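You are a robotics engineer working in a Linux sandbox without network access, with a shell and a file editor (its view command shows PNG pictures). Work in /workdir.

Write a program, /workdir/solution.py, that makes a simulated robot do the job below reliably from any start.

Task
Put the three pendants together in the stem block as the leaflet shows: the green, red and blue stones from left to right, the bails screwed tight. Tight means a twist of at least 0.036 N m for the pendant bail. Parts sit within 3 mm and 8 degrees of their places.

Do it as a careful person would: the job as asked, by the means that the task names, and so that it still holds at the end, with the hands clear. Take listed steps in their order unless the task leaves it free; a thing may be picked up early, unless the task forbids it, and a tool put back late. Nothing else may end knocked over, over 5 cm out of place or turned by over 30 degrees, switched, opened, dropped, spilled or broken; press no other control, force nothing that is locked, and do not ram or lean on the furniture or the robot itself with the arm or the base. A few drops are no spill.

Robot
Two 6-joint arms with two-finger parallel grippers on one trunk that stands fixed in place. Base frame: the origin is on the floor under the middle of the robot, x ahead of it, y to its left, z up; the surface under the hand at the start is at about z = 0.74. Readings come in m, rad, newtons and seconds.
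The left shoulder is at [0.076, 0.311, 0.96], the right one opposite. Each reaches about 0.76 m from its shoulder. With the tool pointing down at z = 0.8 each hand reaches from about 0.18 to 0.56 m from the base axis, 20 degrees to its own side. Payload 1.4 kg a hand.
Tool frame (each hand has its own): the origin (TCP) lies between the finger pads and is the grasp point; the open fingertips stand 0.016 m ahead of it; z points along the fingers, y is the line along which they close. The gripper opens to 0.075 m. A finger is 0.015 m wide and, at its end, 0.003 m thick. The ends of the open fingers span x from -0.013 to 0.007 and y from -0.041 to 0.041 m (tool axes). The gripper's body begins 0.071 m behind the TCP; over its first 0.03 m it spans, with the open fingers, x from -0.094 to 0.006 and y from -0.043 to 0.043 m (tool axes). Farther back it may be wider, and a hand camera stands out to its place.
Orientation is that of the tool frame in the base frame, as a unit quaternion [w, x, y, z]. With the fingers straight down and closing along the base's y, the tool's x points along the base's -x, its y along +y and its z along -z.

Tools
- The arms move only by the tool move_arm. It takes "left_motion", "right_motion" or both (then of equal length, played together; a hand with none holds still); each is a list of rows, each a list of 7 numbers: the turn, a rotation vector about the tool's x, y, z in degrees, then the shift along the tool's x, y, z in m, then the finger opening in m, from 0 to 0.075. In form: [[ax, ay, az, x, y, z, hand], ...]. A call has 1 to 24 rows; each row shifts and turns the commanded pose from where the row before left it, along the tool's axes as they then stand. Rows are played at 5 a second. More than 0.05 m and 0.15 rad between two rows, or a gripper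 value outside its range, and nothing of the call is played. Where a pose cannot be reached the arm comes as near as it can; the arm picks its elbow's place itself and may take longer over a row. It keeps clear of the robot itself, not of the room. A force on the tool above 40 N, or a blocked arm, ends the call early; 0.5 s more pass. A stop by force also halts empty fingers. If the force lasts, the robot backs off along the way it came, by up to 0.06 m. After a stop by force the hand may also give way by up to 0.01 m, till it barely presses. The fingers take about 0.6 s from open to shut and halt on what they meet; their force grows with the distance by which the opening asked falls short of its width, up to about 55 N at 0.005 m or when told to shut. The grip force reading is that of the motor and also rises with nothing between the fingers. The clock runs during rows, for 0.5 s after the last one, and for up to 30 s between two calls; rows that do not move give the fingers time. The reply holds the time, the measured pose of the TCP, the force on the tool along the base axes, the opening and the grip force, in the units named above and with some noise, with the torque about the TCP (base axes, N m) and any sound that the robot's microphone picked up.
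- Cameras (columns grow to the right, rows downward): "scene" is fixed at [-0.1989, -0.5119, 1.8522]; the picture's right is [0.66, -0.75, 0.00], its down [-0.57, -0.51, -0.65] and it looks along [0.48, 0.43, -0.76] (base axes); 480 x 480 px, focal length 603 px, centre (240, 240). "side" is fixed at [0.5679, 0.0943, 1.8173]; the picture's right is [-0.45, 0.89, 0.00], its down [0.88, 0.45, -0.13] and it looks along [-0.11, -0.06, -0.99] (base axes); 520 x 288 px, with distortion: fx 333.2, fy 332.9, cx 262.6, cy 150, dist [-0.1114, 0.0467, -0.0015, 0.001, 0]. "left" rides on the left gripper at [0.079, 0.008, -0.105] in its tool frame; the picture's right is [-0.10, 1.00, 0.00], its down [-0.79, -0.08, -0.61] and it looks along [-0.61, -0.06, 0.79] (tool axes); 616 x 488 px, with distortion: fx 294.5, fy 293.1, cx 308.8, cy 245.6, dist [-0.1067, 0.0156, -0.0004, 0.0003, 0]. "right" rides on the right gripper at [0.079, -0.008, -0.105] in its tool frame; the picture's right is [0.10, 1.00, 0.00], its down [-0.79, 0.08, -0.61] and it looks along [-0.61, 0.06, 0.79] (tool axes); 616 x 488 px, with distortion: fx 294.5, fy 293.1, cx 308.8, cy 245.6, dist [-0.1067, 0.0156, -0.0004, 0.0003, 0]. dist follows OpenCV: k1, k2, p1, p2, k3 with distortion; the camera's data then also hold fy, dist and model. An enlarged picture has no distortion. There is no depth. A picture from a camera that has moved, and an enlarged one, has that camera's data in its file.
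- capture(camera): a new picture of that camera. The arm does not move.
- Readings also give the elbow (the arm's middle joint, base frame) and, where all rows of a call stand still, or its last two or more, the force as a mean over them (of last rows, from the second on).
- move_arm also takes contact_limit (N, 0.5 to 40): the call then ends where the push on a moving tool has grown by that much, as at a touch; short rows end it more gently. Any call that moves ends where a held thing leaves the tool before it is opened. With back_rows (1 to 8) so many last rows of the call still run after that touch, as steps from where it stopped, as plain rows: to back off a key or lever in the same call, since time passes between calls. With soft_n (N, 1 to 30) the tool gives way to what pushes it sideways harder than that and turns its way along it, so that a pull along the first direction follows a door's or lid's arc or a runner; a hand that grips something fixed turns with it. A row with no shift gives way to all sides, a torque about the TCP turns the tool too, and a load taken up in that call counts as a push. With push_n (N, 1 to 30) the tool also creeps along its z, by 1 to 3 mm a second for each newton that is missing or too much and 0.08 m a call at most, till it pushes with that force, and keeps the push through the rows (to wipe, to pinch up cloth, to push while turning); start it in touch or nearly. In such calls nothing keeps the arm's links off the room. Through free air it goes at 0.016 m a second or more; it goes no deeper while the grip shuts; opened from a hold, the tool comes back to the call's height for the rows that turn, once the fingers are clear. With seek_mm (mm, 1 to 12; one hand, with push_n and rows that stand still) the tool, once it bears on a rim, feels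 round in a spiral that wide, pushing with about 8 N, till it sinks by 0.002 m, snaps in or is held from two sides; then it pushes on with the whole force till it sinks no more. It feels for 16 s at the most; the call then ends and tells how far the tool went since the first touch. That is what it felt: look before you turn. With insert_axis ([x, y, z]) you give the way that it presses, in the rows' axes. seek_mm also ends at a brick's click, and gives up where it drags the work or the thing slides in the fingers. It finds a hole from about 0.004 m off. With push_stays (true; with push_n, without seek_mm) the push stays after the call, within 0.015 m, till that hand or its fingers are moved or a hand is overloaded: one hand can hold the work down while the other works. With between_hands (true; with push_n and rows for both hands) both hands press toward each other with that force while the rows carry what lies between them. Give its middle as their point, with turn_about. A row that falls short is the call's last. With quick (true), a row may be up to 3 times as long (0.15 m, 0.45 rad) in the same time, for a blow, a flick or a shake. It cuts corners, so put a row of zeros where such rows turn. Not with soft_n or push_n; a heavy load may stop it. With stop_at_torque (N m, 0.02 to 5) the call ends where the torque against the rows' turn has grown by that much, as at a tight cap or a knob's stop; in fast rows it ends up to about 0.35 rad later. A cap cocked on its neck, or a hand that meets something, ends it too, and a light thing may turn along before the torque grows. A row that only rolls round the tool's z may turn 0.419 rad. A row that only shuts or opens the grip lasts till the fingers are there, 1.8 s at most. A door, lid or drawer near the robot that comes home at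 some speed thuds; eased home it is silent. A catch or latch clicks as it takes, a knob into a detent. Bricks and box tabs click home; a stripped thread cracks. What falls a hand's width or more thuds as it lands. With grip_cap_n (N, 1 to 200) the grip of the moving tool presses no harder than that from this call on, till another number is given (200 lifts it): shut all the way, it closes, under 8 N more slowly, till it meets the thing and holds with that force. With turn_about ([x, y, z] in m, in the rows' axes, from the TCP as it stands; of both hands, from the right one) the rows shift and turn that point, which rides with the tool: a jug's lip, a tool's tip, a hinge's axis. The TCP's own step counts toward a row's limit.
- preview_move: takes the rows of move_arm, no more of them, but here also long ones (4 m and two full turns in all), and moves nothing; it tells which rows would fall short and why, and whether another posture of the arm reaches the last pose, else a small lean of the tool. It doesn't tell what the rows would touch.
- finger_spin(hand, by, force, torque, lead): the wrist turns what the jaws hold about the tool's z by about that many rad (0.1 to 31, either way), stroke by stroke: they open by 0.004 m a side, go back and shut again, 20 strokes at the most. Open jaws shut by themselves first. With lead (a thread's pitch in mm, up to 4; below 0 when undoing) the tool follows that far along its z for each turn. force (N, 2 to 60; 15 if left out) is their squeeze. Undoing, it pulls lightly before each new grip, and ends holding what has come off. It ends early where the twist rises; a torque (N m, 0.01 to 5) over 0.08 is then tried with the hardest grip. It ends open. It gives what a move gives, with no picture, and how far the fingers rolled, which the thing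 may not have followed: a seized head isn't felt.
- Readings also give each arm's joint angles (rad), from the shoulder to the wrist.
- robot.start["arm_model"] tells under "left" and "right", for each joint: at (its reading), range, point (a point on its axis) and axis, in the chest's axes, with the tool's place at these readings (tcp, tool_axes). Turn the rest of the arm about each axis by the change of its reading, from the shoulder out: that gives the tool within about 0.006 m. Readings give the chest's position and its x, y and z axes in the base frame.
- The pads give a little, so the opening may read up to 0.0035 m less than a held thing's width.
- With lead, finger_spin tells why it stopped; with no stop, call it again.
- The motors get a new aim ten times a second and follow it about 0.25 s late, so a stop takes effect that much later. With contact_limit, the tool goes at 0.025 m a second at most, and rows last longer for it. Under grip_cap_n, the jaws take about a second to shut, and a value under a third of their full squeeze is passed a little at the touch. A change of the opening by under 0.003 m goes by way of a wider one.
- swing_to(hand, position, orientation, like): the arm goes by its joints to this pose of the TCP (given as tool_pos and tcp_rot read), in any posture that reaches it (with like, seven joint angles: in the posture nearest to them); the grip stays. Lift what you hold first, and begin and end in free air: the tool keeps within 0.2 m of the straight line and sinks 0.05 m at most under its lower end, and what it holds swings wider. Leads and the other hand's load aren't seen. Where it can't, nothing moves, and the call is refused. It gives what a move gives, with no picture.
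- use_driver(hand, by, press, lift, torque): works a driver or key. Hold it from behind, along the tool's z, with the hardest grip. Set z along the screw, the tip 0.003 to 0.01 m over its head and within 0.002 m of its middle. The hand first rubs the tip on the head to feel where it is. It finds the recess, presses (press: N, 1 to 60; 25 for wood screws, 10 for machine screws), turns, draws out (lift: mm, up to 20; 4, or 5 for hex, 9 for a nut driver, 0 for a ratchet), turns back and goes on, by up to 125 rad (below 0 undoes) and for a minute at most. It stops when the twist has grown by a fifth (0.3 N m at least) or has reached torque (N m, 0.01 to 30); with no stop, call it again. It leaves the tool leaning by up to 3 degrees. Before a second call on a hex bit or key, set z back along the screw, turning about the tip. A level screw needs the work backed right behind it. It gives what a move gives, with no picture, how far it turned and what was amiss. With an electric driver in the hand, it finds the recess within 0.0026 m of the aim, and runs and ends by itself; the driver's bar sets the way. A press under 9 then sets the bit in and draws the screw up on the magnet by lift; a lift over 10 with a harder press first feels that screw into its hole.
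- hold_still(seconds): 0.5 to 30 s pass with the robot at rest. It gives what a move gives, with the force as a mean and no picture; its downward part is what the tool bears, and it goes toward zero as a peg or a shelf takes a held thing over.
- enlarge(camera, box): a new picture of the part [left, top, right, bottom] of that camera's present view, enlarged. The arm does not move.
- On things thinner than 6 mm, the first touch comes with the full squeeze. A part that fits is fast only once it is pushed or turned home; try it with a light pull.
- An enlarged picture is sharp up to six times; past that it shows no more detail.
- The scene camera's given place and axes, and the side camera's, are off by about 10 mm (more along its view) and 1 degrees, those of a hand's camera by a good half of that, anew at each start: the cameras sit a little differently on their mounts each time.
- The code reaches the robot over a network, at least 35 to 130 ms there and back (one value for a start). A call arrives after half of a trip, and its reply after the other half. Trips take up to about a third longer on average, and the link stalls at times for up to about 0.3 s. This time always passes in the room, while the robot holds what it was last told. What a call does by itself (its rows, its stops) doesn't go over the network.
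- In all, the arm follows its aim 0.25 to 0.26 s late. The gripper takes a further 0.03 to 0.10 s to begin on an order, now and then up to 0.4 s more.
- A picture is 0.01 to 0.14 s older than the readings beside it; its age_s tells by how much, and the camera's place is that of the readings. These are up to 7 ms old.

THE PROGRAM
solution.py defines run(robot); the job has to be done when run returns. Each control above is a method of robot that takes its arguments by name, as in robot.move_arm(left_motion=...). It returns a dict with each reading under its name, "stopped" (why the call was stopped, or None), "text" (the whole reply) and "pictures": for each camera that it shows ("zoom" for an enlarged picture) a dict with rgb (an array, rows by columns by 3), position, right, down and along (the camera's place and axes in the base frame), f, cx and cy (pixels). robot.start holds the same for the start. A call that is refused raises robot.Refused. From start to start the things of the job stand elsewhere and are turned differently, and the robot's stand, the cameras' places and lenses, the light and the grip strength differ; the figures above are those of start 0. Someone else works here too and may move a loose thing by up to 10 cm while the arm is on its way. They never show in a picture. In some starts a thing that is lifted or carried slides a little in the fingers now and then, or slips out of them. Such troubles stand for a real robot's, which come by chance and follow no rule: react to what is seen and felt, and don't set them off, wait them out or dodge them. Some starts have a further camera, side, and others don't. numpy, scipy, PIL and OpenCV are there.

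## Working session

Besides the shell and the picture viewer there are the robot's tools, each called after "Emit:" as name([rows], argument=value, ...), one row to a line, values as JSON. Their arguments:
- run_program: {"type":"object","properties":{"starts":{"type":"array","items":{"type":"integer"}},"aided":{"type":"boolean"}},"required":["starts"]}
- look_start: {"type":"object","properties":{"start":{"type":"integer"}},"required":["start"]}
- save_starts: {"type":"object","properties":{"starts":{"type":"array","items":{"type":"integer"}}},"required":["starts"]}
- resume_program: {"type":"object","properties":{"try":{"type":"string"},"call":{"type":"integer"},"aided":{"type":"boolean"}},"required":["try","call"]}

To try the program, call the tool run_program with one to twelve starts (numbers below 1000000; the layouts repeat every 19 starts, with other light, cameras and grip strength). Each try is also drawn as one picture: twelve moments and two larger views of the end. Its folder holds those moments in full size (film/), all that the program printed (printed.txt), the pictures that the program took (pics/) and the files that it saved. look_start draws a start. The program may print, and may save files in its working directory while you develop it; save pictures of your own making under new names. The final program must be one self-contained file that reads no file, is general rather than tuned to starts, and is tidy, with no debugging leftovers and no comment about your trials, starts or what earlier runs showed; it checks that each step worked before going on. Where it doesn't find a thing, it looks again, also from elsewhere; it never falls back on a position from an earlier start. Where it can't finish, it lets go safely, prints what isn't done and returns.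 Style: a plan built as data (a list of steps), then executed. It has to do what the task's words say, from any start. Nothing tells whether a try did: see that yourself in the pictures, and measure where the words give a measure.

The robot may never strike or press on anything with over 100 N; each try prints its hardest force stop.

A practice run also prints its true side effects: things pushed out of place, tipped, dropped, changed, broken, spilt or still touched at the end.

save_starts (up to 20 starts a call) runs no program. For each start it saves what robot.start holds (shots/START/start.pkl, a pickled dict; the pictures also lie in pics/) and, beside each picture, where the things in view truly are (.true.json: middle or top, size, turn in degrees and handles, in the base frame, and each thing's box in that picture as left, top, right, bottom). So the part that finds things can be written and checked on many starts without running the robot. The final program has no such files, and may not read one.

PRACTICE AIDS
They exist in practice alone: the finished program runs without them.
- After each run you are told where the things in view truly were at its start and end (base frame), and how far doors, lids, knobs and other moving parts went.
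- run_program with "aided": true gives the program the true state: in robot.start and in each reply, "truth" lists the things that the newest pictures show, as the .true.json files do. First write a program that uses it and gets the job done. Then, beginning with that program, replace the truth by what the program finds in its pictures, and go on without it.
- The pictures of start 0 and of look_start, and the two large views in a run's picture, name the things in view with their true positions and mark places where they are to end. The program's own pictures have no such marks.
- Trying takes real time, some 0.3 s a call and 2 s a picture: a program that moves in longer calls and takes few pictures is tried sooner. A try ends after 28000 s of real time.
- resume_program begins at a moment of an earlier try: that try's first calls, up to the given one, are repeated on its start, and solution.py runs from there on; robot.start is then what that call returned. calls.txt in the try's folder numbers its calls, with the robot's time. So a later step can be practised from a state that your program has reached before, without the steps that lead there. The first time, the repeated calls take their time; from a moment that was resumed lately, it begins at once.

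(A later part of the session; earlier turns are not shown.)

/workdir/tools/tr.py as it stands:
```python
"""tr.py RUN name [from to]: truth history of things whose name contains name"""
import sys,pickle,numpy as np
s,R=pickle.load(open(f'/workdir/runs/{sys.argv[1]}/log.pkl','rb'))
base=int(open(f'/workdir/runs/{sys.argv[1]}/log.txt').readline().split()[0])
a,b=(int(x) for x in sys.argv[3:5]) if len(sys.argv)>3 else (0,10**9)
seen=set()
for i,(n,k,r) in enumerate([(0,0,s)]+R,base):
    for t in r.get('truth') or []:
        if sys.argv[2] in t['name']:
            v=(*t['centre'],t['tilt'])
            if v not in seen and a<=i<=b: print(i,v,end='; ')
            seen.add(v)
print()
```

Emit:
run_program(starts=[106,107,108,109,110,111,112,113,117,118,120,121], aided=true)

```text
start 106: the program ran to its end; ended at 1939 s after 1101 calls; force stops 0; side effects: none; picture: runs/028_start106/film.png
truly, at the start (base frame, m): stem block middle [0.548, 0.051, 0.75], turned 53.0 degrees; pendant stem middle [0.59, 0.377, 0.774], turned -94.0 degrees; pierced dome middle [0.525, 0.382, 0.765], turned -94.0 degrees; green stone bead middle [0.485, 0.471, 0.746], turned -136.0 degrees; pierced dome middle [0.587, -0.156, 0.767], turned -104.0 degrees; pendant stem middle [0.586, 0.308, 0.774], turned -94.0 degrees; pierced dome middle [0.521, 0.312, 0.765], turned -94.0 degrees; red stone bead middle [0.376, 0.379, 0.746], turned 32.0 degrees; pierced dome middle [0.57, -0.224, 0.767], turned -104.0 degrees; pendant stem middle [0.582, 0.238, 0.774], turned -94.0 degrees; pierced dome middle [0.517, 0.242, 0.765], turned -94.0 degrees; blue stone bead middle [0.454, 0.213, 0.755], turned 5.0 degrees; pierced dome middle [0.554, -0.292, 0.767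], turned -104.0 degrees; pendant bail middle [0.462, -0.096, 0.761], turned 98.0 degrees; pendant bail middle [0.46, -0.165, 0.761], turned 28.0 degrees; pendant bail middle [0.444, -0.248, 0.761], turned 101.0 degrees
truly, at the end (base frame, m): stem block middle [0.319, -0.007, 0.75], turned -88.0 degrees; pendant stem middle [0.317, 0.063, 0.774], turned -92.0 degrees; pierced dome middle [0.317, 0.063, 0.779], turned 85.0 degrees; green stone bead middle [0.317, 0.063, 0.783], turned 37.0 degrees; pierced dome middle [0.317, 0.063, 0.788], turned -35.0 degrees; pendant stem middle [0.319, -0.007, 0.774], turned 179.0 degrees; pierced dome middle [0.32, -0.007, 0.779], turned 42.0 degrees; red stone bead middle [0.32, -0.007, 0.783], turned -104.0 degrees; pierced dome middle [0.319, -0.007, 0.788], turned -18.0 degrees; pendant stem middle [0.322, -0.077, 0.774], turned 178.0 degrees; pierced dome middle [0.322, -0.077, 0.779], turned 48.0 degrees; blue stone bead middle [0.322, -0.077, 0.783], turned 113.0 degrees; pierced dome middle [0.322, -0.077, 0.788], turned 33.0 degrees; pendant bail middle [0.317, 0.063, 0.805], turned -120.0 degrees; pendant bail middle [0.319, -0.007, 0.805], turned 11.0 degrees; pendant bail middle [0.322, -0.077, 0.805], turned 120.0 degrees
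 807 TROUBLE the left arm stopped: stopped in row 3 (left hand): the torque grew by the amount asked; the comm

start 107: the program ran to its end; ended at 1314 s after 637 calls; force stops 0; side effects: none; picture: runs/028_start107/film.png
truly, at the start (base frame, m): stem block middle [0.502, 0.104, 0.75], turned 177.0 degrees; pendant stem middle [0.6, 0.447, 0.774], turned -95.0 degrees; pierced dome middle [0.535, 0.452, 0.765], turned -95.0 degrees; green stone bead middle [0.614, 0.184, 0.746], turned -118.0 degrees; pierced dome middle [0.582, -0.11, 0.767], turned -86.0 degrees; pendant stem middle [0.594, 0.377, 0.774], turned -95.0 degrees; pierced dome middle [0.529, 0.382, 0.765], turned -95.0 degrees; red stone bead middle [0.444, 0.403, 0.755], turned 92.0 degrees; pierced dome middle [0.586, -0.18, 0.767], turned -86.0 degrees; pendant stem middle [0.588, 0.307, 0.774], turned -95.0 degrees; pierced dome middle [0.523, 0.313, 0.765], turned -95.0 degrees; blue stone bead middle [0.459, 0.17, 0.746], turned 41.0 degrees; pierced dome middle [0.591, -0.25, 0.767], turned -86.0 degrees; pendant bail middle [0.412, -0.006, 0.752], turned -139.0 degrees; pendant bail middle [0.398, -0.108, 0.752], turned 167.0 degrees; pendant bail middle [0.415, -0.243, 0.752], turned 22.0 degrees
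truly, at the end (base frame, m): stem block middle [0.317, 0.008, 0.75], turned -94.0 degrees; pendant stem middle [0.342, 0.267, 0.765], turned -6.0 degrees; pierced dome middle [0.535, 0.452, 0.765], turned -95.0 degrees; green stone bead middle [0.614, 0.184, 0.746], turned -118.0 degrees; pierced dome middle [0.582, -0.11, 0.767], turned -86.0 degrees; pendant stem middle [0.594, 0.377, 0.774], turned -95.0 degrees; pierced dome middle [0.529, 0.382, 0.765], turned -95.0 degrees; red stone bead middle [0.443, 0.403, 0.755], turned 92.0 degrees; pierced dome middle [0.586, -0.18, 0.767], turned -86.0 degrees; pendant stem middle [0.588, 0.307, 0.774], turned -95.0 degrees; pierced dome middle [0.523, 0.313, 0.765], turned -95.0 degrees; blue stone bead middle [0.459, 0.17, 0.746], turned 41.0 degrees; pierced dome middle [0.591, -0.25, 0.767], turned -86.0 degrees; pendant bail middle [0.412, -0.006, 0.752], turned -139.0 degrees; pendant bail middle [0.398, -0.108, 0.752], turned 167.0 degrees; pendant bail middle [0.415, -0.243, 0.752], turned 22.0 degrees
Stopped, since not found: left stem. Not done: fit the left stem; fit the middle stem; fit the right stem; fit the left lower dome; fit the middle lower dome; fit the right lower dome; fit the green stone; fit the red stone; fit the blue stone; fit the left upper dome; fit the middle upper dome; fit the right upper dome; fit the left bail; fit the middle bail; fit the right bail; tighten the left bail; tighten the middle bail; tighten the right bail; check the pendant with the left bail; check the pendant with the middle bail; check the pendant with the right bail; take the hands away
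 304 TROUBLE the left stem does not go in
 420 TROUBLE not found: left stem
 532 TROUBLE not found: left stem
 634 TROUBLE not found: left stem

start 108: the program ran to its end; ended at 2400 s after 1239 calls; force stops 0; side effects: none; picture: runs/028_start108/film.png
truly, at the start (base frame, m): stem block middle [0.352, 0.121, 0.75], turned -47.0 degrees; pendant stem middle [0.606, 0.459, 0.774], turned -91.0 degrees; pierced dome middle [0.541, 0.461, 0.765], turned -91.0 degrees; green stone bead middle [0.414, 0.316, 0.746], turned -35.0 degrees; pierced dome middle [0.584, -0.126, 0.767], turned -98.0 degrees; pendant stem middle [0.604, 0.389, 0.774], turned -91.0 degrees; pierced dome middle [0.539, 0.391, 0.765], turned -91.0 degrees; red stone bead middle [0.607, 0.038, 0.746], turned -177.0 degrees; pierced dome middle [0.574, -0.196, 0.767], turned -98.0 degrees; pendant stem middle [0.603, 0.319, 0.774], turned -91.0 degrees; pierced dome middle [0.538, 0.321, 0.765], turned -91.0 degrees; blue stone bead middle [0.638, 0.409, 0.755], turned 27.0 degrees; pierced dome middle [0.564, -0.265, 0.767], turned -98.0 degrees; pendant bail middle [0.502, 0.012, 0.752], turned 118.0 degrees; pendant bail middle [0.453, -0.021, 0.752], turned -4.0 degrees; pendant bail middle [0.523, -0.218, 0.761], turned 69.0 degrees
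truly, at the end (base frame, m): stem block middle [0.304, 0.015, 0.75], turned -83.0 degrees; pendant stem middle [0.296, 0.084, 0.774], turned -173.0 degrees; pierced dome middle [0.296, 0.084, 0.779], turned 95.0 degrees; pierced dome middle [0.295, 0.083, 0.788], turned 81.0 degrees; pendant stem middle [0.383, 0.263, 0.749], turned -100.0 degrees; pierced dome middle [0.375, 0.264, 0.752], turned 173.0 degrees; pierced dome middle [0.358, 0.266, 0.752], turned 13.0 degrees; pendant stem middle [0.313, -0.055, 0.774], turned -173.0 degrees; pierced dome middle [0.313, -0.054, 0.779], turned -166.0 degrees; blue stone bead middle [0.313, -0.054, 0.783], turned -124.0 degrees; pierced dome middle [0.313, -0.054, 0.788], turned 66.0 degrees; pendant bail middle [0.324, 0.273, 0.746], turned 95.0 degrees; pendant bail middle [0.296, 0.084, 0.808], turned 99.0 degrees; pendant bail middle [0.523, -0.218, 0.761], turned 69.0 degrees; stone board middle [0.539, 0.391, 0.752], turned -91.0 degrees; dome board middle [0.534, -0.191, 0.756], turned -98.0 degrees
Stopped, since not found: middle bail. Not done: fit the middle bail; fit the right bail; tighten the left bail; tighten the middle bail; tighten the right bail; check the pendant with the left bail; check the pendant with the middle bail; check the pendant with the right bail; take the hands away
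 865 TROUBLE the middle bail does not go in
 999 TROUBLE not found: middle bail
1118 TROUBLE not found: middle bail
1235 TROUBLE not found: middle bail

start 109: the program ran to its end; ended at 2120 s after 1200 calls; force stops 0; side effects: none; picture: runs/028_start109/film.png
truly, at the start (base frame, m): stem block middle [0.402, -0.038, 0.75], turned 142.0 degrees; pendant stem middle [0.592, 0.3, 0.774], turned -97.0 degrees; pierced dome middle [0.527, 0.308, 0.765], turned -97.0 degrees; green stone bead middle [0.385, 0.074, 0.746], turned -7.0 degrees; pierced dome middle [0.585, -0.229, 0.767], turned -94.0 degrees; pendant stem middle [0.583, 0.23, 0.774], turned -97.0 degrees; pierced dome middle [0.519, 0.238, 0.765], turned -97.0 degrees; red stone bead middle [0.535, 0.035, 0.746], turned 105.0 degrees; pierced dome middle [0.58, -0.298, 0.767], turned -94.0 degrees; pendant stem middle [0.575, 0.161, 0.774], turned -97.0 degrees; pierced dome middle [0.51, 0.169, 0.765], turned -97.0 degrees; blue stone bead middle [0.447, 0.084, 0.746], turned 93.0 degrees; pierced dome middle [0.575, -0.368, 0.767], turned -94.0 degrees; pendant bail middle [0.397, -0.189, 0.752], turned 63.0 degrees; pendant bail middle [0.524, -0.277, 0.761], turned -74.0 degrees; pendant bail middle [0.459, -0.393, 0.761], turned 166.0 degrees
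truly, at the end (base frame, m): stem block middle [0.288, -0.023, 0.75], turned -92.0 degrees; pendant stem middle [0.291, 0.047, 0.774], turned 175.0 degrees; pierced dome middle [0.291, 0.047, 0.779], turned 108.0 degrees; green stone bead middle [0.291, 0.047, 0.783], turned -76.0 degrees; pierced dome middle [0.291, 0.047, 0.788], turned 108.0 degrees; pendant stem middle [0.289, -0.023, 0.774], turned 174.0 degrees; pierced dome middle [0.289, -0.023, 0.779], turned 177.0 degrees; red stone bead middle [0.289, -0.022, 0.783], turned 5.0 degrees; pierced dome middle [0.289, -0.023, 0.788], turned -139.0 degrees; pendant stem middle [0.286, -0.093, 0.774], turned 174.0 degrees; pierced dome middle [0.286, -0.093, 0.779], turned -162.0 degrees; blue stone bead middle [0.286, -0.093, 0.783], turned 62.0 degrees; pierced dome middle [0.286, -0.093, 0.788], turned -178.0 degrees; pendant bail middle [0.291, 0.047, 0.805], turned -48.0 degrees; pendant bail middle [0.289, -0.023, 0.805], turned -172.0 degrees; pendant bail middle [0.286, -0.093, 0.805], turned 86.0 degrees
 847 TROUBLE the left arm stopped: stopped in row 4 (left hand): the torque grew by the amount asked; the comm
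 979 TROUBLE the left arm stopped: stopped in row 11 (left hand): the held thing left the tool; the commanded

start 110: the program ran to its end; ended at 1706 s after 946 calls; force stops 0; side effects: none; picture: runs/028_start110/film.png
truly, at the start (base frame, m): stem block middle [0.509, -0.041, 0.75], turned 167.0 degrees; pendant stem middle [0.615, 0.266, 0.774], turned -92.0 degrees; pierced dome middle [0.55, 0.269, 0.765], turned -92.0 degrees; green stone bead middle [0.522, 0.381, 0.746], turned -16.0 degrees; pierced dome middle [0.579, -0.235, 0.767], turned -89.0 degrees; pendant stem middle [0.612, 0.196, 0.774], turned -92.0 degrees; pierced dome middle [0.547, 0.199, 0.765], turned -92.0 degrees; red stone bead middle [0.501, 0.227, 0.755], turned -76.0 degrees; pierced dome middle [0.58, -0.305, 0.767], turned -89.0 degrees; pendant stem middle [0.61, 0.127, 0.774], turned -92.0 degrees; pierced dome middle [0.545, 0.129, 0.765], turned -92.0 degrees; blue stone bead middle [0.446, 0.052, 0.746], turned -168.0 degrees; pierced dome middle [0.581, -0.375, 0.767], turned -89.0 degrees; pendant bail middle [0.525, -0.12, 0.752], turned -43.0 degrees; pendant bail middle [0.415, -0.239, 0.752], turned 88.0 degrees; pendant bail middle [0.367, -0.272, 0.752], turned 162.0 degrees
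truly, at the end (base frame, m): stem block middle [0.307, -0.02, 0.75], turned -89.0 degrees; pendant stem middle [0.306, 0.05, 0.774], turned -179.0 degrees; pierced dome middle [0.307, 0.05, 0.779], turned -27.0 degrees; green stone bead middle [0.307, 0.049, 0.783], turned 19.0 degrees; pierced dome middle [0.307, 0.05, 0.788], turned -75.0 degrees; pendant stem middle [0.312, -0.017, 0.773], turned 179.0 degrees; pierced dome middle [0.312, -0.023, 0.776], turned 26.0 degrees; red stone bead middle [0.312, -0.028, 0.777], turned -118.0 degrees; pierced dome middle [0.312, -0.032, 0.778], turned -137.0 degrees; pendant stem middle [0.309, -0.09, 0.774], turned -179.0 degrees; pierced dome middle [0.308, -0.09, 0.779], turned 90.0 degrees; blue stone bead middle [0.308, -0.09, 0.783], turned -46.0 degrees; pierced dome middle [0.308, -0.09, 0.788], turned -149.0 degrees; pendant bail middle [0.306, 0.05, 0.808], turned -179.0 degrees; pendant bail middle [0.312, -0.049, 0.785], turned 164.0 degrees; pendant bail middle [0.367, -0.272, 0.752], turned 162.0 degrees
Stopped, since no hand can take the middle bail. Not done: fit the middle bail; fit the right bail; tighten the left bail; tighten the middle bail; tighten the right bail; check the pendant with the left bail; check the pendant with the middle bail; check the pendant with the right bail; take the hands away
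 684 TROUBLE the middle bail is not where it was
 788 TROUBLE not found: middle bail
 891 TROUBLE not found: middle bail
 943 TROUBLE no hand can take the middle bail

start 111: the program ran to its end; ended at 2206 s after 1233 calls; force stops 0; side effects: none; picture: runs/028_start111/film.png
truly, at the start (base frame, m): stem block middle [0.551, -0.028, 0.75], turned 37.0 degrees; pendant stem middle [0.601, 0.316, 0.774], turned -99.0 degrees; pierced dome middle [0.537, 0.326, 0.765], turned -99.0 degrees; green stone bead middle [0.379, 0.253, 0.746], turned -154.0 degrees; pierced dome middle [0.59, -0.25, 0.767], turned -94.0 degrees; pendant stem middle [0.59, 0.247, 0.774], turned -99.0 degrees; pierced dome middle [0.525, 0.257, 0.765], turned -99.0 degrees; red stone bead middle [0.389, 0.06, 0.746], turned 2.0 degrees; pierced dome middle [0.585, -0.32, 0.767], turned -94.0 degrees; pendant stem middle [0.578, 0.178, 0.774], turned -99.0 degrees; pierced dome middle [0.514, 0.188, 0.765], turned -99.0 degrees; blue stone bead middle [0.633, 0.064, 0.746], turned 1.0 degrees; pierced dome middle [0.581, -0.39, 0.767], turned -94.0 degrees; pendant bail middle [0.385, -0.235, 0.752], turned 123.0 degrees; pendant bail middle [0.513, -0.391, 0.761], turned 0.0 degrees; pendant bail middle [0.465, -0.459, 0.752], turned -60.0 degrees
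truly, at the end (base frame, m): stem block middle [0.313, -0.02, 0.75], turned -89.0 degrees; pendant stem middle [0.312, 0.05, 0.774], turned -93.0 degrees; pierced dome middle [0.312, 0.05, 0.779], turned -66.0 degrees; green stone bead middle [0.312, 0.05, 0.783], turned 152.0 degrees; pierced dome middle [0.312, 0.05, 0.788], turned 144.0 degrees; pendant stem middle [0.313, -0.02, 0.774], turned 177.0 degrees; pierced dome middle [0.313, -0.021, 0.779], turned -128.0 degrees; red stone bead middle [0.313, -0.021, 0.783], turned -37.0 degrees; pierced dome middle [0.313, -0.021, 0.788], turned -115.0 degrees; pendant stem middle [0.314, -0.09, 0.774], turned 177.0 degrees; pierced dome middle [0.314, -0.09, 0.779], turned -136.0 degrees; blue stone bead middle [0.314, -0.09, 0.783], turned -136.0 degrees; pierced dome middle [0.314, -0.09, 0.788], turned 65.0 degrees; pendant bail middle [0.312, 0.05, 0.805], turned -165.0 degrees; pendant bail middle [0.314, -0.09, 0.805], turned 22.0 degrees; pendant bail middle [0.313, -0.02, 0.805], turned -87.0 degrees
 334 TROUBLE the right stem is not where it was
 462 TROUBLE the red stone is not where it was
 934 TROUBLE the left arm stopped: stopped in row 4 (left hand): the torque grew by the amount asked; the comm

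start 112: the program ran to its end; ended at 1990 s after 1096 calls; force stops 0; side effects: none; picture: runs/028_start112/film.png
truly, at the start (base frame, m): stem block middle [0.483, -0.056, 0.75], turned 10.0 degrees; pendant stem middle [0.583, 0.354, 0.774], turned -90.0 degrees; pierced dome middle [0.518, 0.354, 0.765], turned -90.0 degrees; green stone bead middle [0.387, 0.392, 0.746], turned -65.0 degrees; pierced dome middle [0.567, -0.167, 0.767], turned -89.0 degrees; pendant stem middle [0.584, 0.284, 0.774], turned -90.0 degrees; pierced dome middle [0.519, 0.284, 0.765], turned -90.0 degrees; red stone bead middle [0.391, 0.041, 0.746], turned 136.0 degrees; pierced dome middle [0.569, -0.237, 0.767], turned -89.0 degrees; pendant stem middle [0.584, 0.214, 0.774], turned -90.0 degrees; pierced dome middle [0.519, 0.214, 0.765], turned -90.0 degrees; blue stone bead middle [0.541, 0.143, 0.746], turned 170.0 degrees; pierced dome middle [0.57, -0.307, 0.767], turned -89.0 degrees; pendant bail middle [0.383, -0.237, 0.752], turned 98.0 degrees; pendant bail middle [0.384, -0.271, 0.752], turned -157.0 degrees; pendant bail middle [0.543, -0.371, 0.752], turned -172.0 degrees
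truly, at the end (base frame, m): stem block middle [0.318, -0.005, 0.75], turned -86.0 degrees; pendant stem middle [0.314, 0.065, 0.774], turned -176.0 degrees; pierced dome middle [0.314, 0.065, 0.779], turned 125.0 degrees; green stone bead middle [0.314, 0.065, 0.783], turned -124.0 degrees; pierced dome middle [0.314, 0.065, 0.788], turned -86.0 degrees; pierced dome middle [0.318, -0.005, 0.779], turned -162.0 degrees; red stone bead middle [0.319, -0.004, 0.783], turned 120.0 degrees; pierced dome middle [0.319, -0.005, 0.788], turned -103.0 degrees; pendant stem middle [0.353, -0.265, 0.753], turned 113.0 degrees; pierced dome middle [0.347, -0.265, 0.756], turned 165.0 degrees; blue stone bead middle [0.341, -0.266, 0.756], turned -79.0 degrees; pierced dome middle [0.334, -0.267, 0.756], turned -179.0 degrees; pendant bail middle [0.306, -0.269, 0.746], turned 89.0 degrees; pendant bail middle [0.314, 0.065, 0.808], turned -28.0 degrees; pendant bail middle [0.319, -0.005, 0.808], turned 44.0 degrees; stone board middle [0.518, 0.283, 0.752], turned -90.0 degrees
Stopped, since not found: right bail. Not done: fit the right bail; tighten the left bail; tighten the middle bail; tighten the right bail; check the pendant with the left bail; check the pendant with the middle bail; check the pendant with the right bail; take the hands away
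 730 TROUBLE the right bail does not go in
 859 TROUBLE not found: right bail
 973 TROUBLE not found: right bail
1093 TROUBLE not found: right bail

start 113: the program ran to its end; ended at 2090 s after 1198 calls; force stops 0; side effects: none; picture: runs/028_start113/film.png
truly, at the start (base frame, m): stem block middle [0.481, 0.005, 0.75], turned -6.0 degrees; pendant stem middle [0.613, 0.317, 0.774], turned -93.0 degrees; pierced dome middle [0.548, 0.321, 0.765], turned -93.0 degrees; green stone bead middle [0.65, -0.006, 0.746], turned -152.0 degrees; pierced dome middle [0.557, -0.157, 0.767], turned -87.0 degrees; pendant stem middle [0.608, 0.247, 0.774], turned -93.0 degrees; pierced dome middle [0.544, 0.251, 0.765], turned -93.0 degrees; red stone bead middle [0.524, 0.391, 0.746], turned -173.0 degrees; pierced dome middle [0.56, -0.227, 0.767], turned -87.0 degrees; pendant stem middle [0.604, 0.177, 0.774], turned -93.0 degrees; pierced dome middle [0.539, 0.181, 0.765], turned -93.0 degrees; blue stone bead middle [0.682, 0.308, 0.746], turned 96.0 degrees; pierced dome middle [0.564, -0.297, 0.767], turned -87.0 degrees; pendant bail middle [0.432, -0.189, 0.761], turned 166.0 degrees; pendant bail middle [0.451, -0.284, 0.761], turned 158.0 degrees; pendant bail middle [0.427, -0.338, 0.761], turned -23.0 degrees
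truly, at the end (base frame, m): stem block middle [0.321, 0.002, 0.75], turned -85.0 degrees; pendant stem middle [0.315, 0.071, 0.774], turned -177.0 degrees; pierced dome middle [0.315, 0.072, 0.779], turned -49.0 degrees; pierced dome middle [0.315, 0.072, 0.788], turned -32.0 degrees; pendant stem middle [0.322, 0.002, 0.774], turned -178.0 degrees; pierced dome middle [0.322, 0.002, 0.779], turned -96.0 degrees; red stone bead middle [0.322, 0.002, 0.783], turned 170.0 degrees; pierced dome middle [0.322, 0.002, 0.788], turned -6.0 degrees; pendant stem middle [0.328, -0.068, 0.774], turned -179.0 degrees; pierced dome middle [0.328, -0.068, 0.779], turned -130.0 degrees; blue stone bead middle [0.328, -0.068, 0.783], turned -54.0 degrees; pierced dome middle [0.328, -0.068, 0.788], turned 50.0 degrees; pendant bail middle [0.315, 0.071, 0.805], turned 92.0 degrees; pendant bail middle [0.322, 0.002, 0.805], turned 165.0 degrees; pendant bail middle [0.328, -0.068, 0.805], turned -30.0 degrees; polishing cloth middle [0.536, 0.596, 0.757], its own corners [[0.471, 0.656, 0.752], [0.449, 0.583, 0.75], [0.599, 0.576, 0.741], [0.587, 0.693, 0.741]], 25% lying open
 110 TROUBLE the block is not where it was
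 897 TROUBLE the left arm stopped: stopped in row 7 (left hand): the torque grew by the amount asked; the comm

start 117: the program ran to its end; ended at 2453 s after 1369 calls; force stops 0; side effects: none; picture: runs/028_start117/film.png
truly, at the start (base frame, m): stem block middle [0.541, 0.055, 0.75], turned 23.0 degrees; pendant stem middle [0.609, 0.447, 0.774], turned -96.0 degrees; pierced dome middle [0.544, 0.453, 0.765], turned -96.0 degrees; green stone bead middle [0.556, 0.194, 0.746], turned 18.0 degrees; pierced dome middle [0.59, -0.083, 0.767], turned -94.0 degrees; pendant stem middle [0.602, 0.377, 0.774], turned -96.0 degrees; pierced dome middle [0.537, 0.384, 0.765], turned -96.0 degrees; red stone bead middle [0.459, 0.167, 0.746], turned 110.0 degrees; pierced dome middle [0.585, -0.152, 0.767], turned -94.0 degrees; pendant stem middle [0.595, 0.308, 0.774], turned -96.0 degrees; pierced dome middle [0.53, 0.314, 0.765], turned -96.0 degrees; blue stone bead middle [0.428, 0.393, 0.746], turned -165.0 degrees; pierced dome middle [0.58, -0.222, 0.767], turned -94.0 degrees; pendant bail middle [0.369, -0.081, 0.752], turned 131.0 degrees; pendant bail middle [0.405, -0.213, 0.752], turned 161.0 degrees; pendant bail middle [0.42, -0.29, 0.752], turned -157.0 degrees
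truly, at the end (base frame, m): stem block middle [0.308, 0.024, 0.75], turned -94.0 degrees; pendant stem middle [0.313, 0.094, 0.774], turned -8.0 degrees; pierced dome middle [0.313, 0.094, 0.779], turned 96.0 degrees; pierced dome middle [0.313, 0.094, 0.788], turned 60.0 degrees; pendant stem middle [0.308, 0.024, 0.774], turned -98.0 degrees; pierced dome middle [0.308, 0.024, 0.779], turned 51.0 degrees; red stone bead middle [0.308, 0.024, 0.783], turned 27.0 degrees; pierced dome middle [0.308, 0.024, 0.788], turned -115.0 degrees; pendant stem middle [0.315, -0.033, 0.774], turned 150.0 degrees; pierced dome middle [0.31, -0.037, 0.776], turned 48.0 degrees; blue stone bead middle [0.308, -0.041, 0.776], turned 162.0 degrees; pierced dome middle [0.304, -0.046, 0.779], turned 142.0 degrees; pendant bail middle [0.313, 0.094, 0.805], turned 154.0 degrees; pendant bail middle [0.308, 0.024, 0.805], turned -166.0 degrees; pendant bail middle [0.293, -0.058, 0.783], turned -60.0 degrees; stone board middle [0.537, 0.384, 0.752], turned -96.0 degrees
Stopped, since the right bail is not on its stem. Not done: tighten the right bail; check the pendant with the left bail; check the pendant with the middle bail; check the pendant with the right bail; take the hands away
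 323 TROUBLE the left stem does not go in
1057 TROUBLE the left arm stopped: stopped in row 4 (left hand): the torque grew by the amount asked; the comm
1208 TROUBLE the right bail is not on its stem
1260 TROUBLE the right bail is not on its stem
1312 TROUBLE the right bail is not on its stem
1364 TROUBLE the right bail is not on its stem

start 118: the program ran to its end; ended at 2145 s after 1267 calls; force stops 0; side effects: none; picture: runs/028_start118/film.png
truly, at the start (base frame, m): stem block middle [0.506, -0.061, 0.75], turned -164.0 degrees; pendant stem middle [0.598, 0.346, 0.774], turned -104.0 degrees; pierced dome middle [0.535, 0.362, 0.765], turned -104.0 degrees; green stone bead middle [0.47, 0.075, 0.746], turned 57.0 degrees; pierced dome middle [0.572, -0.205, 0.767], turned -90.0 degrees; pendant stem middle [0.581, 0.278, 0.774], turned -104.0 degrees; pierced dome middle [0.518, 0.294, 0.765], turned -104.0 degrees; red stone bead middle [0.69, 0.307, 0.746], turned 120.0 degrees; pierced dome middle [0.571, -0.275, 0.767], turned -90.0 degrees; pendant stem middle [0.564, 0.21, 0.774], turned -104.0 degrees; pierced dome middle [0.501, 0.226, 0.765], turned -104.0 degrees; blue stone bead middle [0.578, 0.121, 0.746], turned 126.0 degrees; pierced dome middle [0.571, -0.345, 0.767], turned -90.0 degrees; pendant bail middle [0.411, -0.253, 0.746], turned 95.0 degrees; pendant bail middle [0.393, -0.249, 0.752], turned -62.0 degrees; pendant bail middle [0.399, -0.364, 0.752], turned 66.0 degrees
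truly, at the end (base frame, m): stem block middle [0.308, -0.008, 0.75], turned -97.0 degrees; pendant stem middle [0.317, 0.062, 0.774], turned -11.0 degrees; pierced dome middle [0.317, 0.062, 0.779], turned -80.0 degrees; green stone bead middle [0.317, 0.062, 0.783], turned 115.0 degrees; pierced dome middle [0.317, 0.062, 0.788], turned -36.0 degrees; pendant stem middle [0.308, -0.008, 0.774], turned -93.0 degrees; pierced dome middle [0.308, -0.008, 0.779], turned -178.0 degrees; red stone bead middle [0.308, -0.007, 0.783], turned -28.0 degrees; pierced dome middle [0.308, -0.008, 0.788], turned -33.0 degrees; pendant stem middle [0.3, -0.077, 0.774], turned -11.0 degrees; pierced dome middle [0.3, -0.078, 0.779], turned -167.0 degrees; blue stone bead middle [0.3, -0.077, 0.783], turned -44.0 degrees; pierced dome middle [0.3, -0.077, 0.788], turned 57.0 degrees; pendant bail middle [0.308, -0.008, 0.805], turned -20.0 degrees; pendant bail middle [0.317, 0.062, 0.805], turned -170.0 degrees; pendant bail middle [0.3, -0.077, 0.805], turned 32.0 degrees
 715 TROUBLE the middle bail does not go in
 974 TROUBLE the left arm stopped: stopped in row 4 (left hand): the torque grew by the amount asked; the comm
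1106 TROUBLE the left arm stopped: stopped in row 8 (left hand): the torque grew by the amount asked; the comm

start 120: the program ran to its end; ended at 1570 s after 881 calls; force stops 0; side effects: none; picture: runs/028_start120/film.png
truly, at the start (base frame, m): stem block middle [0.556, -0.008, 0.75], turned 119.0 degrees; pendant stem middle [0.602, 0.335, 0.774], turned -89.0 degrees; pierced dome middle [0.537, 0.334, 0.765], turned -89.0 degrees; green stone bead middle [0.395, 0.341, 0.746], turned 152.0 degrees; pierced dome middle [0.57, -0.18, 0.767], turned -90.0 degrees; pendant stem middle [0.603, 0.265, 0.774], turned -89.0 degrees; pierced dome middle [0.538, 0.264, 0.765], turned -89.0 degrees; red stone bead middle [0.451, 0.009, 0.746], turned 162.0 degrees; pierced dome middle [0.57, -0.25, 0.767], turned -90.0 degrees; pendant stem middle [0.604, 0.195, 0.774], turned -89.0 degrees; pierced dome middle [0.539, 0.194, 0.765], turned -89.0 degrees; blue stone bead middle [0.452, 0.366, 0.755], turned 62.0 degrees; pierced dome middle [0.57, -0.32, 0.767], turned -90.0 degrees; pendant bail middle [0.422, -0.175, 0.752], turned 63.0 degrees; pendant bail middle [0.416, -0.278, 0.752], turned -34.0 degrees; pendant bail middle [0.567, -0.385, 0.752], turned 96.0 degrees
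truly, at the end (base frame, m): stem block middle [0.311, 0.013, 0.75], turned -98.0 degrees; pendant stem middle [0.32, 0.09, 0.774], turned -107.0 degrees; pierced dome middle [0.325, 0.088, 0.776], turned -69.0 degrees; green stone bead middle [0.33, 0.087, 0.777], turned 68.0 degrees; pierced dome middle [0.335, 0.086, 0.78], turned -96.0 degrees; pendant stem middle [0.312, 0.013, 0.774], turned -98.0 degrees; pierced dome middle [0.312, 0.013, 0.779], turned -84.0 degrees; red stone bead middle [0.312, 0.013, 0.783], turned -146.0 degrees; pierced dome middle [0.312, 0.013, 0.788], turned -85.0 degrees; pendant stem middle [0.302, -0.057, 0.774], turned 172.0 degrees; pierced dome middle [0.302, -0.056, 0.779], turned 53.0 degrees; blue stone bead middle [0.302, -0.057, 0.783], turned 127.0 degrees; pierced dome middle [0.303, -0.057, 0.788], turned -131.0 degrees; pendant bail middle [0.351, 0.081, 0.785], turned -131.0 degrees; pendant bail middle [0.416, -0.278, 0.752], turned -34.0 degrees; pendant bail middle [0.567, -0.385, 0.752], turned 96.0 degrees
Stopped, since no hand can take the left bail. Not done: fit the left bail; fit the middle bail; fit the right bail; tighten the left bail; tighten the middle bail; tighten the right bail; check the pendant with the left bail; check the pendant with the middle bail; check the pendant with the right bail; take the hands away
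 348 TROUBLE the right stem is not where it was
 729 TROUBLE the left bail is not where it was
 785 TROUBLE no hand can take the left bail
 831 TROUBLE no hand can take the left bail
 877 TROUBLE no hand can take the left bail

start 121: the program ran to its end; ended at 1786 s after 964 calls; force stops 0; side effects: none; picture: runs/028_start121/film.png
truly, at the start (base frame, m): stem block middle [0.434, 0.024, 0.75], turned 23.0 degrees; pendant stem middle [0.612, 0.356, 0.774], turned -95.0 degrees; pierced dome middle [0.548, 0.361, 0.765], turned -95.0 degrees; green stone bead middle [0.473, -0.056, 0.746], turned 101.0 degrees; pierced dome middle [0.58, -0.179, 0.767], turned -87.0 degrees; pendant stem middle [0.607, 0.286, 0.774], turned -95.0 degrees; pierced dome middle [0.542, 0.292, 0.765], turned -95.0 degrees; red stone bead middle [0.543, -0.032, 0.746], turned 162.0 degrees; pierced dome middle [0.583, -0.249, 0.767], turned -87.0 degrees; pendant stem middle [0.601, 0.217, 0.774], turned -95.0 degrees; pierced dome middle [0.536, 0.222, 0.765], turned -95.0 degrees; blue stone bead middle [0.606, 0.126, 0.746], turned 110.0 degrees; pierced dome middle [0.586, -0.319, 0.767], turned -87.0 degrees; pendant bail middle [0.394, -0.219, 0.752], turned 116.0 degrees; pendant bail middle [0.516, -0.253, 0.761], turned -129.0 degrees; pendant bail middle [0.474, -0.287, 0.761], turned -52.0 degrees
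truly, at the end (base frame, m): stem block middle [0.318, 0.021, 0.75], turned -82.0 degrees; pendant stem middle [0.368, -0.33, 0.753], turned 177.0 degrees; pierced dome middle [0.362, -0.33, 0.756], turned 101.0 degrees; green stone bead middle [0.357, -0.33, 0.756], turned 126.0 degrees; pierced dome middle [0.352, -0.329, 0.758], turned -43.0 degrees; pendant stem middle [0.319, 0.022, 0.774], turned -172.0 degrees; pierced dome middle [0.319, 0.022, 0.779], turned 157.0 degrees; red stone bead middle [0.318, 0.022, 0.783], turned 136.0 degrees; pierced dome middle [0.319, 0.022, 0.788], turned 157.0 degrees; pendant stem middle [0.328, -0.048, 0.774], turned -172.0 degrees; pierced dome middle [0.328, -0.048, 0.779], turned -155.0 degrees; blue stone bead middle [0.329, -0.048, 0.783], turned 26.0 degrees; pierced dome middle [0.328, -0.047, 0.788], turned 126.0 degrees; pendant bail middle [0.394, -0.219, 0.752], turned 116.0 degrees; pendant bail middle [0.33, -0.323, 0.746], turned -121.0 degrees; pendant bail middle [0.474, -0.287, 0.761], turned -52.0 degrees
Stopped, since not found: left bail. Not done: fit the left bail; fit the middle bail; fit the right bail; tighten the left bail; tighten the middle bail; tighten the right bail; check the pendant with the left bail; check the pendant with the middle bail; check the pendant with the right bail; take the hands away
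 717 TROUBLE the left bail does not go in
 785 TROUBLE the left bail is not where it was
 840 TROUBLE the left bail is not where it was
 961 TROUBLE not found: left bail
```

```bash
cd /workdir; for d in runs/028*; do echo $d; grep -h 'PULL' $d/log.txt | sed -E 's/ +/ /g; s/PULL//; s/\[ /[/g' | head -9 | tr '\n' ';'; echo; done; grep -h TORQUE runs/028*/log.txt | sed -E 's/ +/ /g; s/TORQUE//' | awk '{$1=""; printf "%s;",$0}'
```

```text
runs/028_start106
 587  [-0. 0.5 7.9] [2.1 0.1 5.1] True; 622  [-0.6 1.8 6.4] [0.5 1.1 3.4] True; 624  [0.1 1.4 8.4] [1.1 0.9 4.6] True; 655  [0.5 0.3 4.3] [-0.1 0.5 2.1] True; 657  [0.6 0.2 8.6] [0.3 0.8 4.6] True; 667  [-1.1 1. 5. ] [-0.4 1.1 2.9] True;
runs/028_start107

runs/028_start108
 689  [0.1 -2.8 2.8] [1. -1.8 1.6] True; 691  [0.7 -2.2 7.5] [1.5 -1.8 3.7] True; 708  [-0.5 -0.8 1.9] [0.3 -0. 1.4] True; 710  [-0.1 -1.4 8.1] [0.8 -1.1 4.9] True; 743  [1.3 0.5 6.2] [0.8 -0.6 3.2] True; 745  [1.3 0.1 6.9] [0.9 -0.7 3.4] True; 754  [1.1 0.3 7.7] [0.5 0.3 3.2] True; 756  [0.9 -0.6 7.6] [0.5 -0.4 3.4] True; 773  [3.2 -3.9 3.3] [0. -0. 0.] False;
runs/028_start109
 626  [0.1 0.1 6.8] [1.2 0.4 3.6] True; 628  [0.7 0.1 8.5] [0.7 0.8 5.1] True; 661  [0.7 -1.1 7.8] [1.2 1. 4.6] True; 693  [1. -1.1 4.9] [-0. 0.1 0.2] True; 695  [0.8 -0.9 8.2] [-0.1 0.1 0.3] True; 708  [-1.2 1.4 3.8] [-0.9 0.9 2. ] True;
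runs/028_start110
 601  [-0.6 -0.1 3.8] [-0. -0.2 1.5] True; 603  [-1. -0.6 8.9] [-1.1 0.1 4.6] True; 612  [0.7 0. 8.3] [-0.1 1.2 4.7] True; 642  [-0.3 0.3 4.5] [-0. 0. 2.3] True; 644  [-0.6 -0.2 7.6] [-0.6 0.1 3.5] True; 661  [3.9 1.9 4.3] [6.4 0.7 4.6] True;
runs/028_start111
 731  [0.2 -0.7 7.3] [-0.2 -0.3 4. ] True; 733  [0.1 -1. 10.7] [-0.9 -0.1 5.9] True; 765  [1.5 -1. 5.8] [1. 0.1 3.9] True; 795  [0.7 -1.3 4.5] [0.6 -0.4 2.9] True;
runs/028_start112
 560  [-1.1 -0.1 6.7] [-1.7 0. 3.9] True; 595  [-0.6 -0.2 5.4] [-1.2 0.7 3.7] True; 624  [-0. 1.2 5.8] [-0.2 0.4 0.6] True; 626  [0.1 1.4 8.2] [-0.1 0.4 -0.3] True; 635  [0.7 -0.5 4.2] [0.2 -0.2 2.2] True; 637  [0.4 -1.1 6.8] [0. -0.7 3.3] True; 654  [-0.7 -0.1 2.7] [0.5 0.3 4.9] True; 656  [-0.7 2.2 3.2] [0.5 2.8 5.6] True; 671  [-0.4 1.6 2.7] [5.4 8. 8.6] True;
runs/028_start113
 683  [-0.1 -0.2 4.7] [0.8 -0.9 3.7] True; 713  [-0.7 -0.5 2.8] [-0.4 -0.2 1.7] True; 715  [-0.6 -1.6 7.5] [-1. -0.5 3.7] True; 726  [-1.2 -0.8 4.8] [-0.8 -0.7 2.9] True; 757  [0.2 0.9 4.1] [0.8 0. 2.5] True;
runs/028_start117
 802  [0.3 0.8 5.6] [-0.3 0.6 3.2] True; 835  [-0.1 0.2 4.3] [-0.9 0.4 2. ] True; 837  [-0.5 0.8 10.4] [-2. 1.7 6.5] True; 869  [0.7 -0.5 5.4] [1.1 0.1 2.4] True; 871  [0.6 -0.3 5.6] [1.1 0.2 2.7] True; 883  [-0.9 0.6 2.4] [-2.1 -0.4 3.1] True; 885  [0.1 0.4 4.7] [-0. 0. 0.] False; 902  [-0.6 0.8 3.3] [-0. 0. 0.] False; 904  [0.4 2. 7.2] [-0. 0. 0.] False;
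runs/028_start118
 587  [0.1 0.5 3.7] [1.1 -0.4 2.3] True; 617  [-0.9 -1.1 6.6] [0.6 0.6 -0.2] True; 619  [-0.4 -0.3 9.5] [0.3 0.7 0.1] True; 629  [-1.5 -2.1 3.9] [0.5 -0.7 0.1] True; 631  [-0.3 -0.5 8.9] [0.3 -0.3 0.2] True; 640  [-1.6 -2.4 5.5] [0.1 0.4 0.2] True; 642  [-1. -1.1 8.1] [-0.2 0.7 0.1] True; 655  [-1.1 -1.3 7.1] [-0.5 -0.1 1. ] True; 657  [-2.8 -1.5 7.5] [-0.5 0.6 0.3] True;
runs/028_start120
 694  [0.2 0.7 5.6] [-0.2 0.8 2.2] True; 696  [0.4 0.7 6.4] [-0.3 0.9 2.6] True; 712  [1.3 2.4 5.3] [-4.4 5.2 9.6] True;
runs/028_start121
 603  [-0.6 -0.6 7.3] [0.2 -0.4 3.5] True; 605  [-0.7 -0.8 6.7] [0.3 -0.9 3.5] True; 617  [0.2 1.2 0.8] [-0. 0. 0.] False; 619  [3.2 1.6 7.8] [0. 0. 0.] False; 636  [-0.4 0.8 1.5] [-0. 0. 0.] False; 638  [2.3 0.2 5.4] [-0. 0. -0.] False; 655  [-0.3 -1.4 5.2] [0. -0. 0.] False; 657  [0.3 0.1 10.9] [-0. 0. 0.] False; 669  [-0.6 0.9 4.9] [0. -0. 0.] False;
 3 0.05 no stop; 7 0.05 no stop; 18 0.05 STOP after -17 [-0.06, -0.05, -0.05]; 3 0.08 no stop; 7 0.08 no stop; 18 0.08 no stop; 3 0.12 no stop; 7 0.12 no stop; 17 0.12 no stop; 3 0.05 no stop; 7 0.05 no stop; 18 0.05 STOP after -29 [-0.02, -0.03, -0.07]; 3 0.08 no stop; 7 0.08 no stop; 3 0.12 no stop; 7 0.12 no stop; 18 0.12 no stop; 3 0.05 no stop; 7 0.05 no stop; 18 0.05 STOP after -17 [-0.01, -0.04, -0.03]; 3 0.08 no stop; 7 0.08 no stop; 18 0.08 no stop; 3 0.12 no stop; 7 0.12 no stop; 18 0.12 no stop; 3 0.05 no stop; 7 0.05 no stop; 18 0.05 STOP after -34 [-0.05, 0.01, 0.01]; 3 0.08 no stop; 7 0.08 no stop; 18 0.08 no stop; 3 0.12 no stop; 7 0.12 no stop; 18 0.12 no stop; 3 0.05 no stop; 7 0.05 no stop; 18 0.05 STOP after -16 [-0.03, 0.0, -0.06]; 3 0.08 no stop; 7 0.08 no stop; 18 0.08 no stop; 3 0.05 no stop; 7 0.05 no stop; 18 0.05 STOP after -19 [-0.01, 0.01, -0.03]; 3 0.08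 no stop; 7 0.08 no stop; 17 0.08 STOP after -51 [-0.02, 0.0, -0.06]; 3 0.12 no stop; 7 0.12 no stop; 18 0.12 no stop;
```

```bash
cd /workdir && grep STEP runs/028_start121/log.txt | sed -n '16,17p'; a=$(grep 'STEP 15' runs/028_start121/log.txt | awk '{print $1}'); W=140 tools/lg 028_start121 $((a+14)) $((a+34)) 'board|fit block' | head -70; python tools/tr.py 028_start121 bail $((a+14)) $((a+50)); python tools/tr.py 028_start121 'pendant stem' $((a+14)) $((a+50))
```

```text
 581 STEP 15 fit the left bail t 964.0
 773 STEP 15 fit the left bail t 1320.0bash: 581
773
832
887: arithmetic syntax error in expression (error token is "773
832
887")
bash: 581
773
832
887: arithmetic syntax error in expression (error token is "773
832
887")
```

```bash
cd /workdir && W=150 tools/lg 028_start107 142 196 'board|fit block|stroke|travel' | grep -v '= left stem in left' | sed -E "s/ in \('left', 'tool'\)//; s/ Tz.*//" | head -75
```

```text
 143 fit left stem: sup 0.98 sur 1.0 d [-0.7 1.6 -0.5] [0.3 0.1 -0.] 
 144 glide l miss [-0.2 -0.3 0.6] [0.1 -0.1 -0.] z 43.8 F [0.2, 0.1, 0.9]
 145 fit left stem: sup 0.90 sur 1.3 d [-0.1 0.1 0.] [0.5 -0.3 -0.4] 
 148 fit left stem: sup 0.96 sur 2.0 d [-1.1 -0.5 -1.4] [-0.2 0.2 0.1] 
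 151 fit left stem: sup 0.86 sur 1.6 d [0.8 0.2 0.8] [0.1 -0.1 -0.3] 
 151 fit left stem: sup 0.92 sur 0.7 d [0.7 0. 0.1] [1.8 -0.5 -0.7] 
 152 grip l (0, 40) -> 11.0 32.5
 152 = left stem before [1.6 0. 6.1] axis [24.5 0.] yaw -180.0
 153 glide l miss [0.9 -0.3 -2.] [-0. 0.3 -0.] z 70.8 F [-0.7, 0.1, -1.6]
 154 fit left stem: sup 0.71 sur 1.7 d [-0. -1. 0.] [-1.1 0.8 0.5] 
 154 fit left stem: sup 0.44 sur 1.1 d [0.4 -0.4 1.9] [-2.7 0.5 -0.2] REJ
 154 = left stem [0.6 0.1 5.7] axis [25.8 0.7] yaw 179.6
 155 glide l miss [3.1 -0.7 4.2] [0.1 -0.5 -0.1] z 95.1 F [-8.6, 0.7, -1.4]
 158 fit left stem: sup 0.67 sur 4.7 d [2.2 -0.2 -0.] [-1. -9.7 0.1] REJ
 158 fit left stem: sup 0.69 sur 0.3 d [0.5 -0.1 0.5] [-0. -1.4 0.1] 
 158 = left stem [1.2 -0. 5.5] axis [25.8 -0.1] yaw 180.0
 158 mouth off [1.2 4.5 34.3] [-1.3 0.4 0.3] true-believed [1.9 1.3 -3.3] tilt 1 stems []
 159 glide l miss [-0.7 -0.8 0.8] [-0.2 0.2 0.1] z 50.0 F [-0.3, 1.0, 1.3]
 160 fit left stem: sup 0.39 sur 1.2 d [0.4 -0.2 0.1] [1. -2.5 -0.2] REJ
 160 fit left stem: sup 0.93 sur 0.7 d [0.9 0. -0.8] [0. -0.7 0.5] 
 160 = left stem [0.8 0.1 5.8] axis [25.2 0.] yaw 179.6
 160 mouth off [1.2 1. 10.7] [-0.2 -0.2 -0.2] true-believed [0.6 0.2 -2.7] tilt 0 stems [0]
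 163 fit left stem: sup 0.49 sur 1.4 d [-0.5 0.1 0.] [2. -0.4 -1.2] REJ
 163 fit left stem: sup 0.94 sur 0.9 d [0. 0.3 -0.8] [0.8 1.5 0.5] 
 163 = left stem [1.2 0.3 6.7] axis [23. -0.6] yaw 179.7
 163 mouth off [-1.7 0. 1.7] [-1. -2.6 0.2] true-believed [1.5 0.6 -1.7] tilt 0 stems [0]
 168 sink 7.0 went [-1.1 0.4 -3.9] F [0.7, 0.6, 2.3]
 169 fit left stem: sup 0.88 sur 0.9 d [-0.4 0.3 0.2] [-0.2 0. -0.2] 
 169 fit left stem: sup 0.91 sur 0.7 d [-0.6 0.3 1.1] [-0.4 0.1 -0.2] 
 169 = left stem [1.9 0.2 6.2] axis [24.4 0.2] yaw -180.0
 169 mouth off [-1.2 0.3 0.3] [1. 1.3 0.4] true-believed [1.7 0.4 -2.3] tilt 2 stems [2]
 171 sink 7.0 went [-0.2 -1.1 -1.8] F [0.1, -0.2, 1.9]
 172 fit left stem: sup 0.79 sur 0.9 d [-0. 0.1 -0.] [1.4 1. -0.2] 
 172 fit left stem: sup 0.92 sur 1.0 d [0.3 0.3 -1.3] [1. 1.4 0.2] 
 172 = left stem [1.5 0.3 6.1] axis [23.2 -0.2] yaw -179.9
 172 mouth off [-2.2 -0.3 -4.2] [0.2 -0.2 0.4] true-believed [2. 0.4 -1.8] tilt 2 stems [2]
 173 glide l miss [-3. 2.1 -2.9] [0.3 0.5 0.] z 48.0 F [3.0, -0.9, -1.2]
 174 glide l miss [-1.3 0.7 -1.1] [0.1 0.1 -0.2] z 52.3 F [-0.7, 0.5, -1.9]
 175 fit left stem: sup 0.79 sur 1.4 d [0.3 0.3 -0.] [-0. -2.8 0.2] 
 175 fit left stem: sup 1.00 sur 1.1 d [1.2 -0. -2.2] [0.2 -0.8 0.4] 
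 175 = left stem [2.6 0.4 3.4] axis [25.4 -0.1] yaw 179.9
 175 mouth off [2.2 -0.8 15.5] [0.4 2.2 -0.2] true-believed [0.7 -0.2 -4.5] tilt 2 stems [2]
 178 fit left stem: sup 0.93 sur 0.5 d [-0.1 0. -0.2] [-0.2 0.9 0.1] 
 178 = left stem [3.4 0.2 3.7] axis [23.8 0.3] yaw 179.9
 178 mouth off [-1.6 -1.1 3.7] [0. -1.7 -0.2] true-believed [1.8 0.2 -4.6] tilt 0 stems [0]
 184 sink 7.0 went [-0.2 -0.1 -0.3] F [1.6, 0.0, 6.7]
 185 fit left stem: sup 0.79 sur 1.2 d [0.6 -0.2 -0.] [0.7 -1.3 0.1] 
 185 fit left stem: sup 0.51 sur 1.1 d [0.5 -0.1 0.6] [1.6 4.5 -1.7] REJ
 185 = left stem [2.8 0.1 3.4] axis [25.9 -0.6] yaw -179.8
 185 mouth off [2.1 -0.3 3.9] [-0.5 2.2 -0.] true-believed [1.7 0.7 -3.9] tilt 2 stems [2]
 187 sink 7.0 went [-0.5 0.2 -1.6] F [0.4, -0.2, 1.2]
 188 fit left stem: sup 0.87 sur 0.7 d [-0.3 0.1 -0.] [-0.7 0.2 0.1] 
 188 fit left stem: sup 0.82 sur 1.3 d [0.1 0.4 -1.6] [2.1 0.3 0.1] 
 188 = left stem [3.5 0.3 3.7] axis [24.4 0.8] yaw 179.7
 188 mouth off [-2.1 -0.3 -4.] [0.4 -0. -0.4] true-believed [2. 0.3 -4.] tilt 1 stems [1]
 189 glide l miss [-0.2 0.3 3.4] [-0.1 -0.1 0.] z 38.7 F [0.1, 0.5, -1.8]
 190 glide l miss [-2.4 1.3 1.1] [0.2 0.4 -0.] z 47.1 F [-0.1, 0.1, -1.3]
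 191 fit left stem: sup 0.03 sur 1.0 d [0.5 -0.1 -0.1] [0.3 -1.4 0.1] REJ
 191 fit left stem: sup 0.89 sur 0.8 d [0.9 -0. -1.4] [-0.5 -1.2 0.5] 
 191 = left stem [4.5 0.4 1.] axis [25.9 0.5] yaw 179.8
 191 mouth off [3.6 -1.1 13.] [0. 2. 0.] true-believed [2.2 0.2 -7.] tilt 2 stems [2]
```

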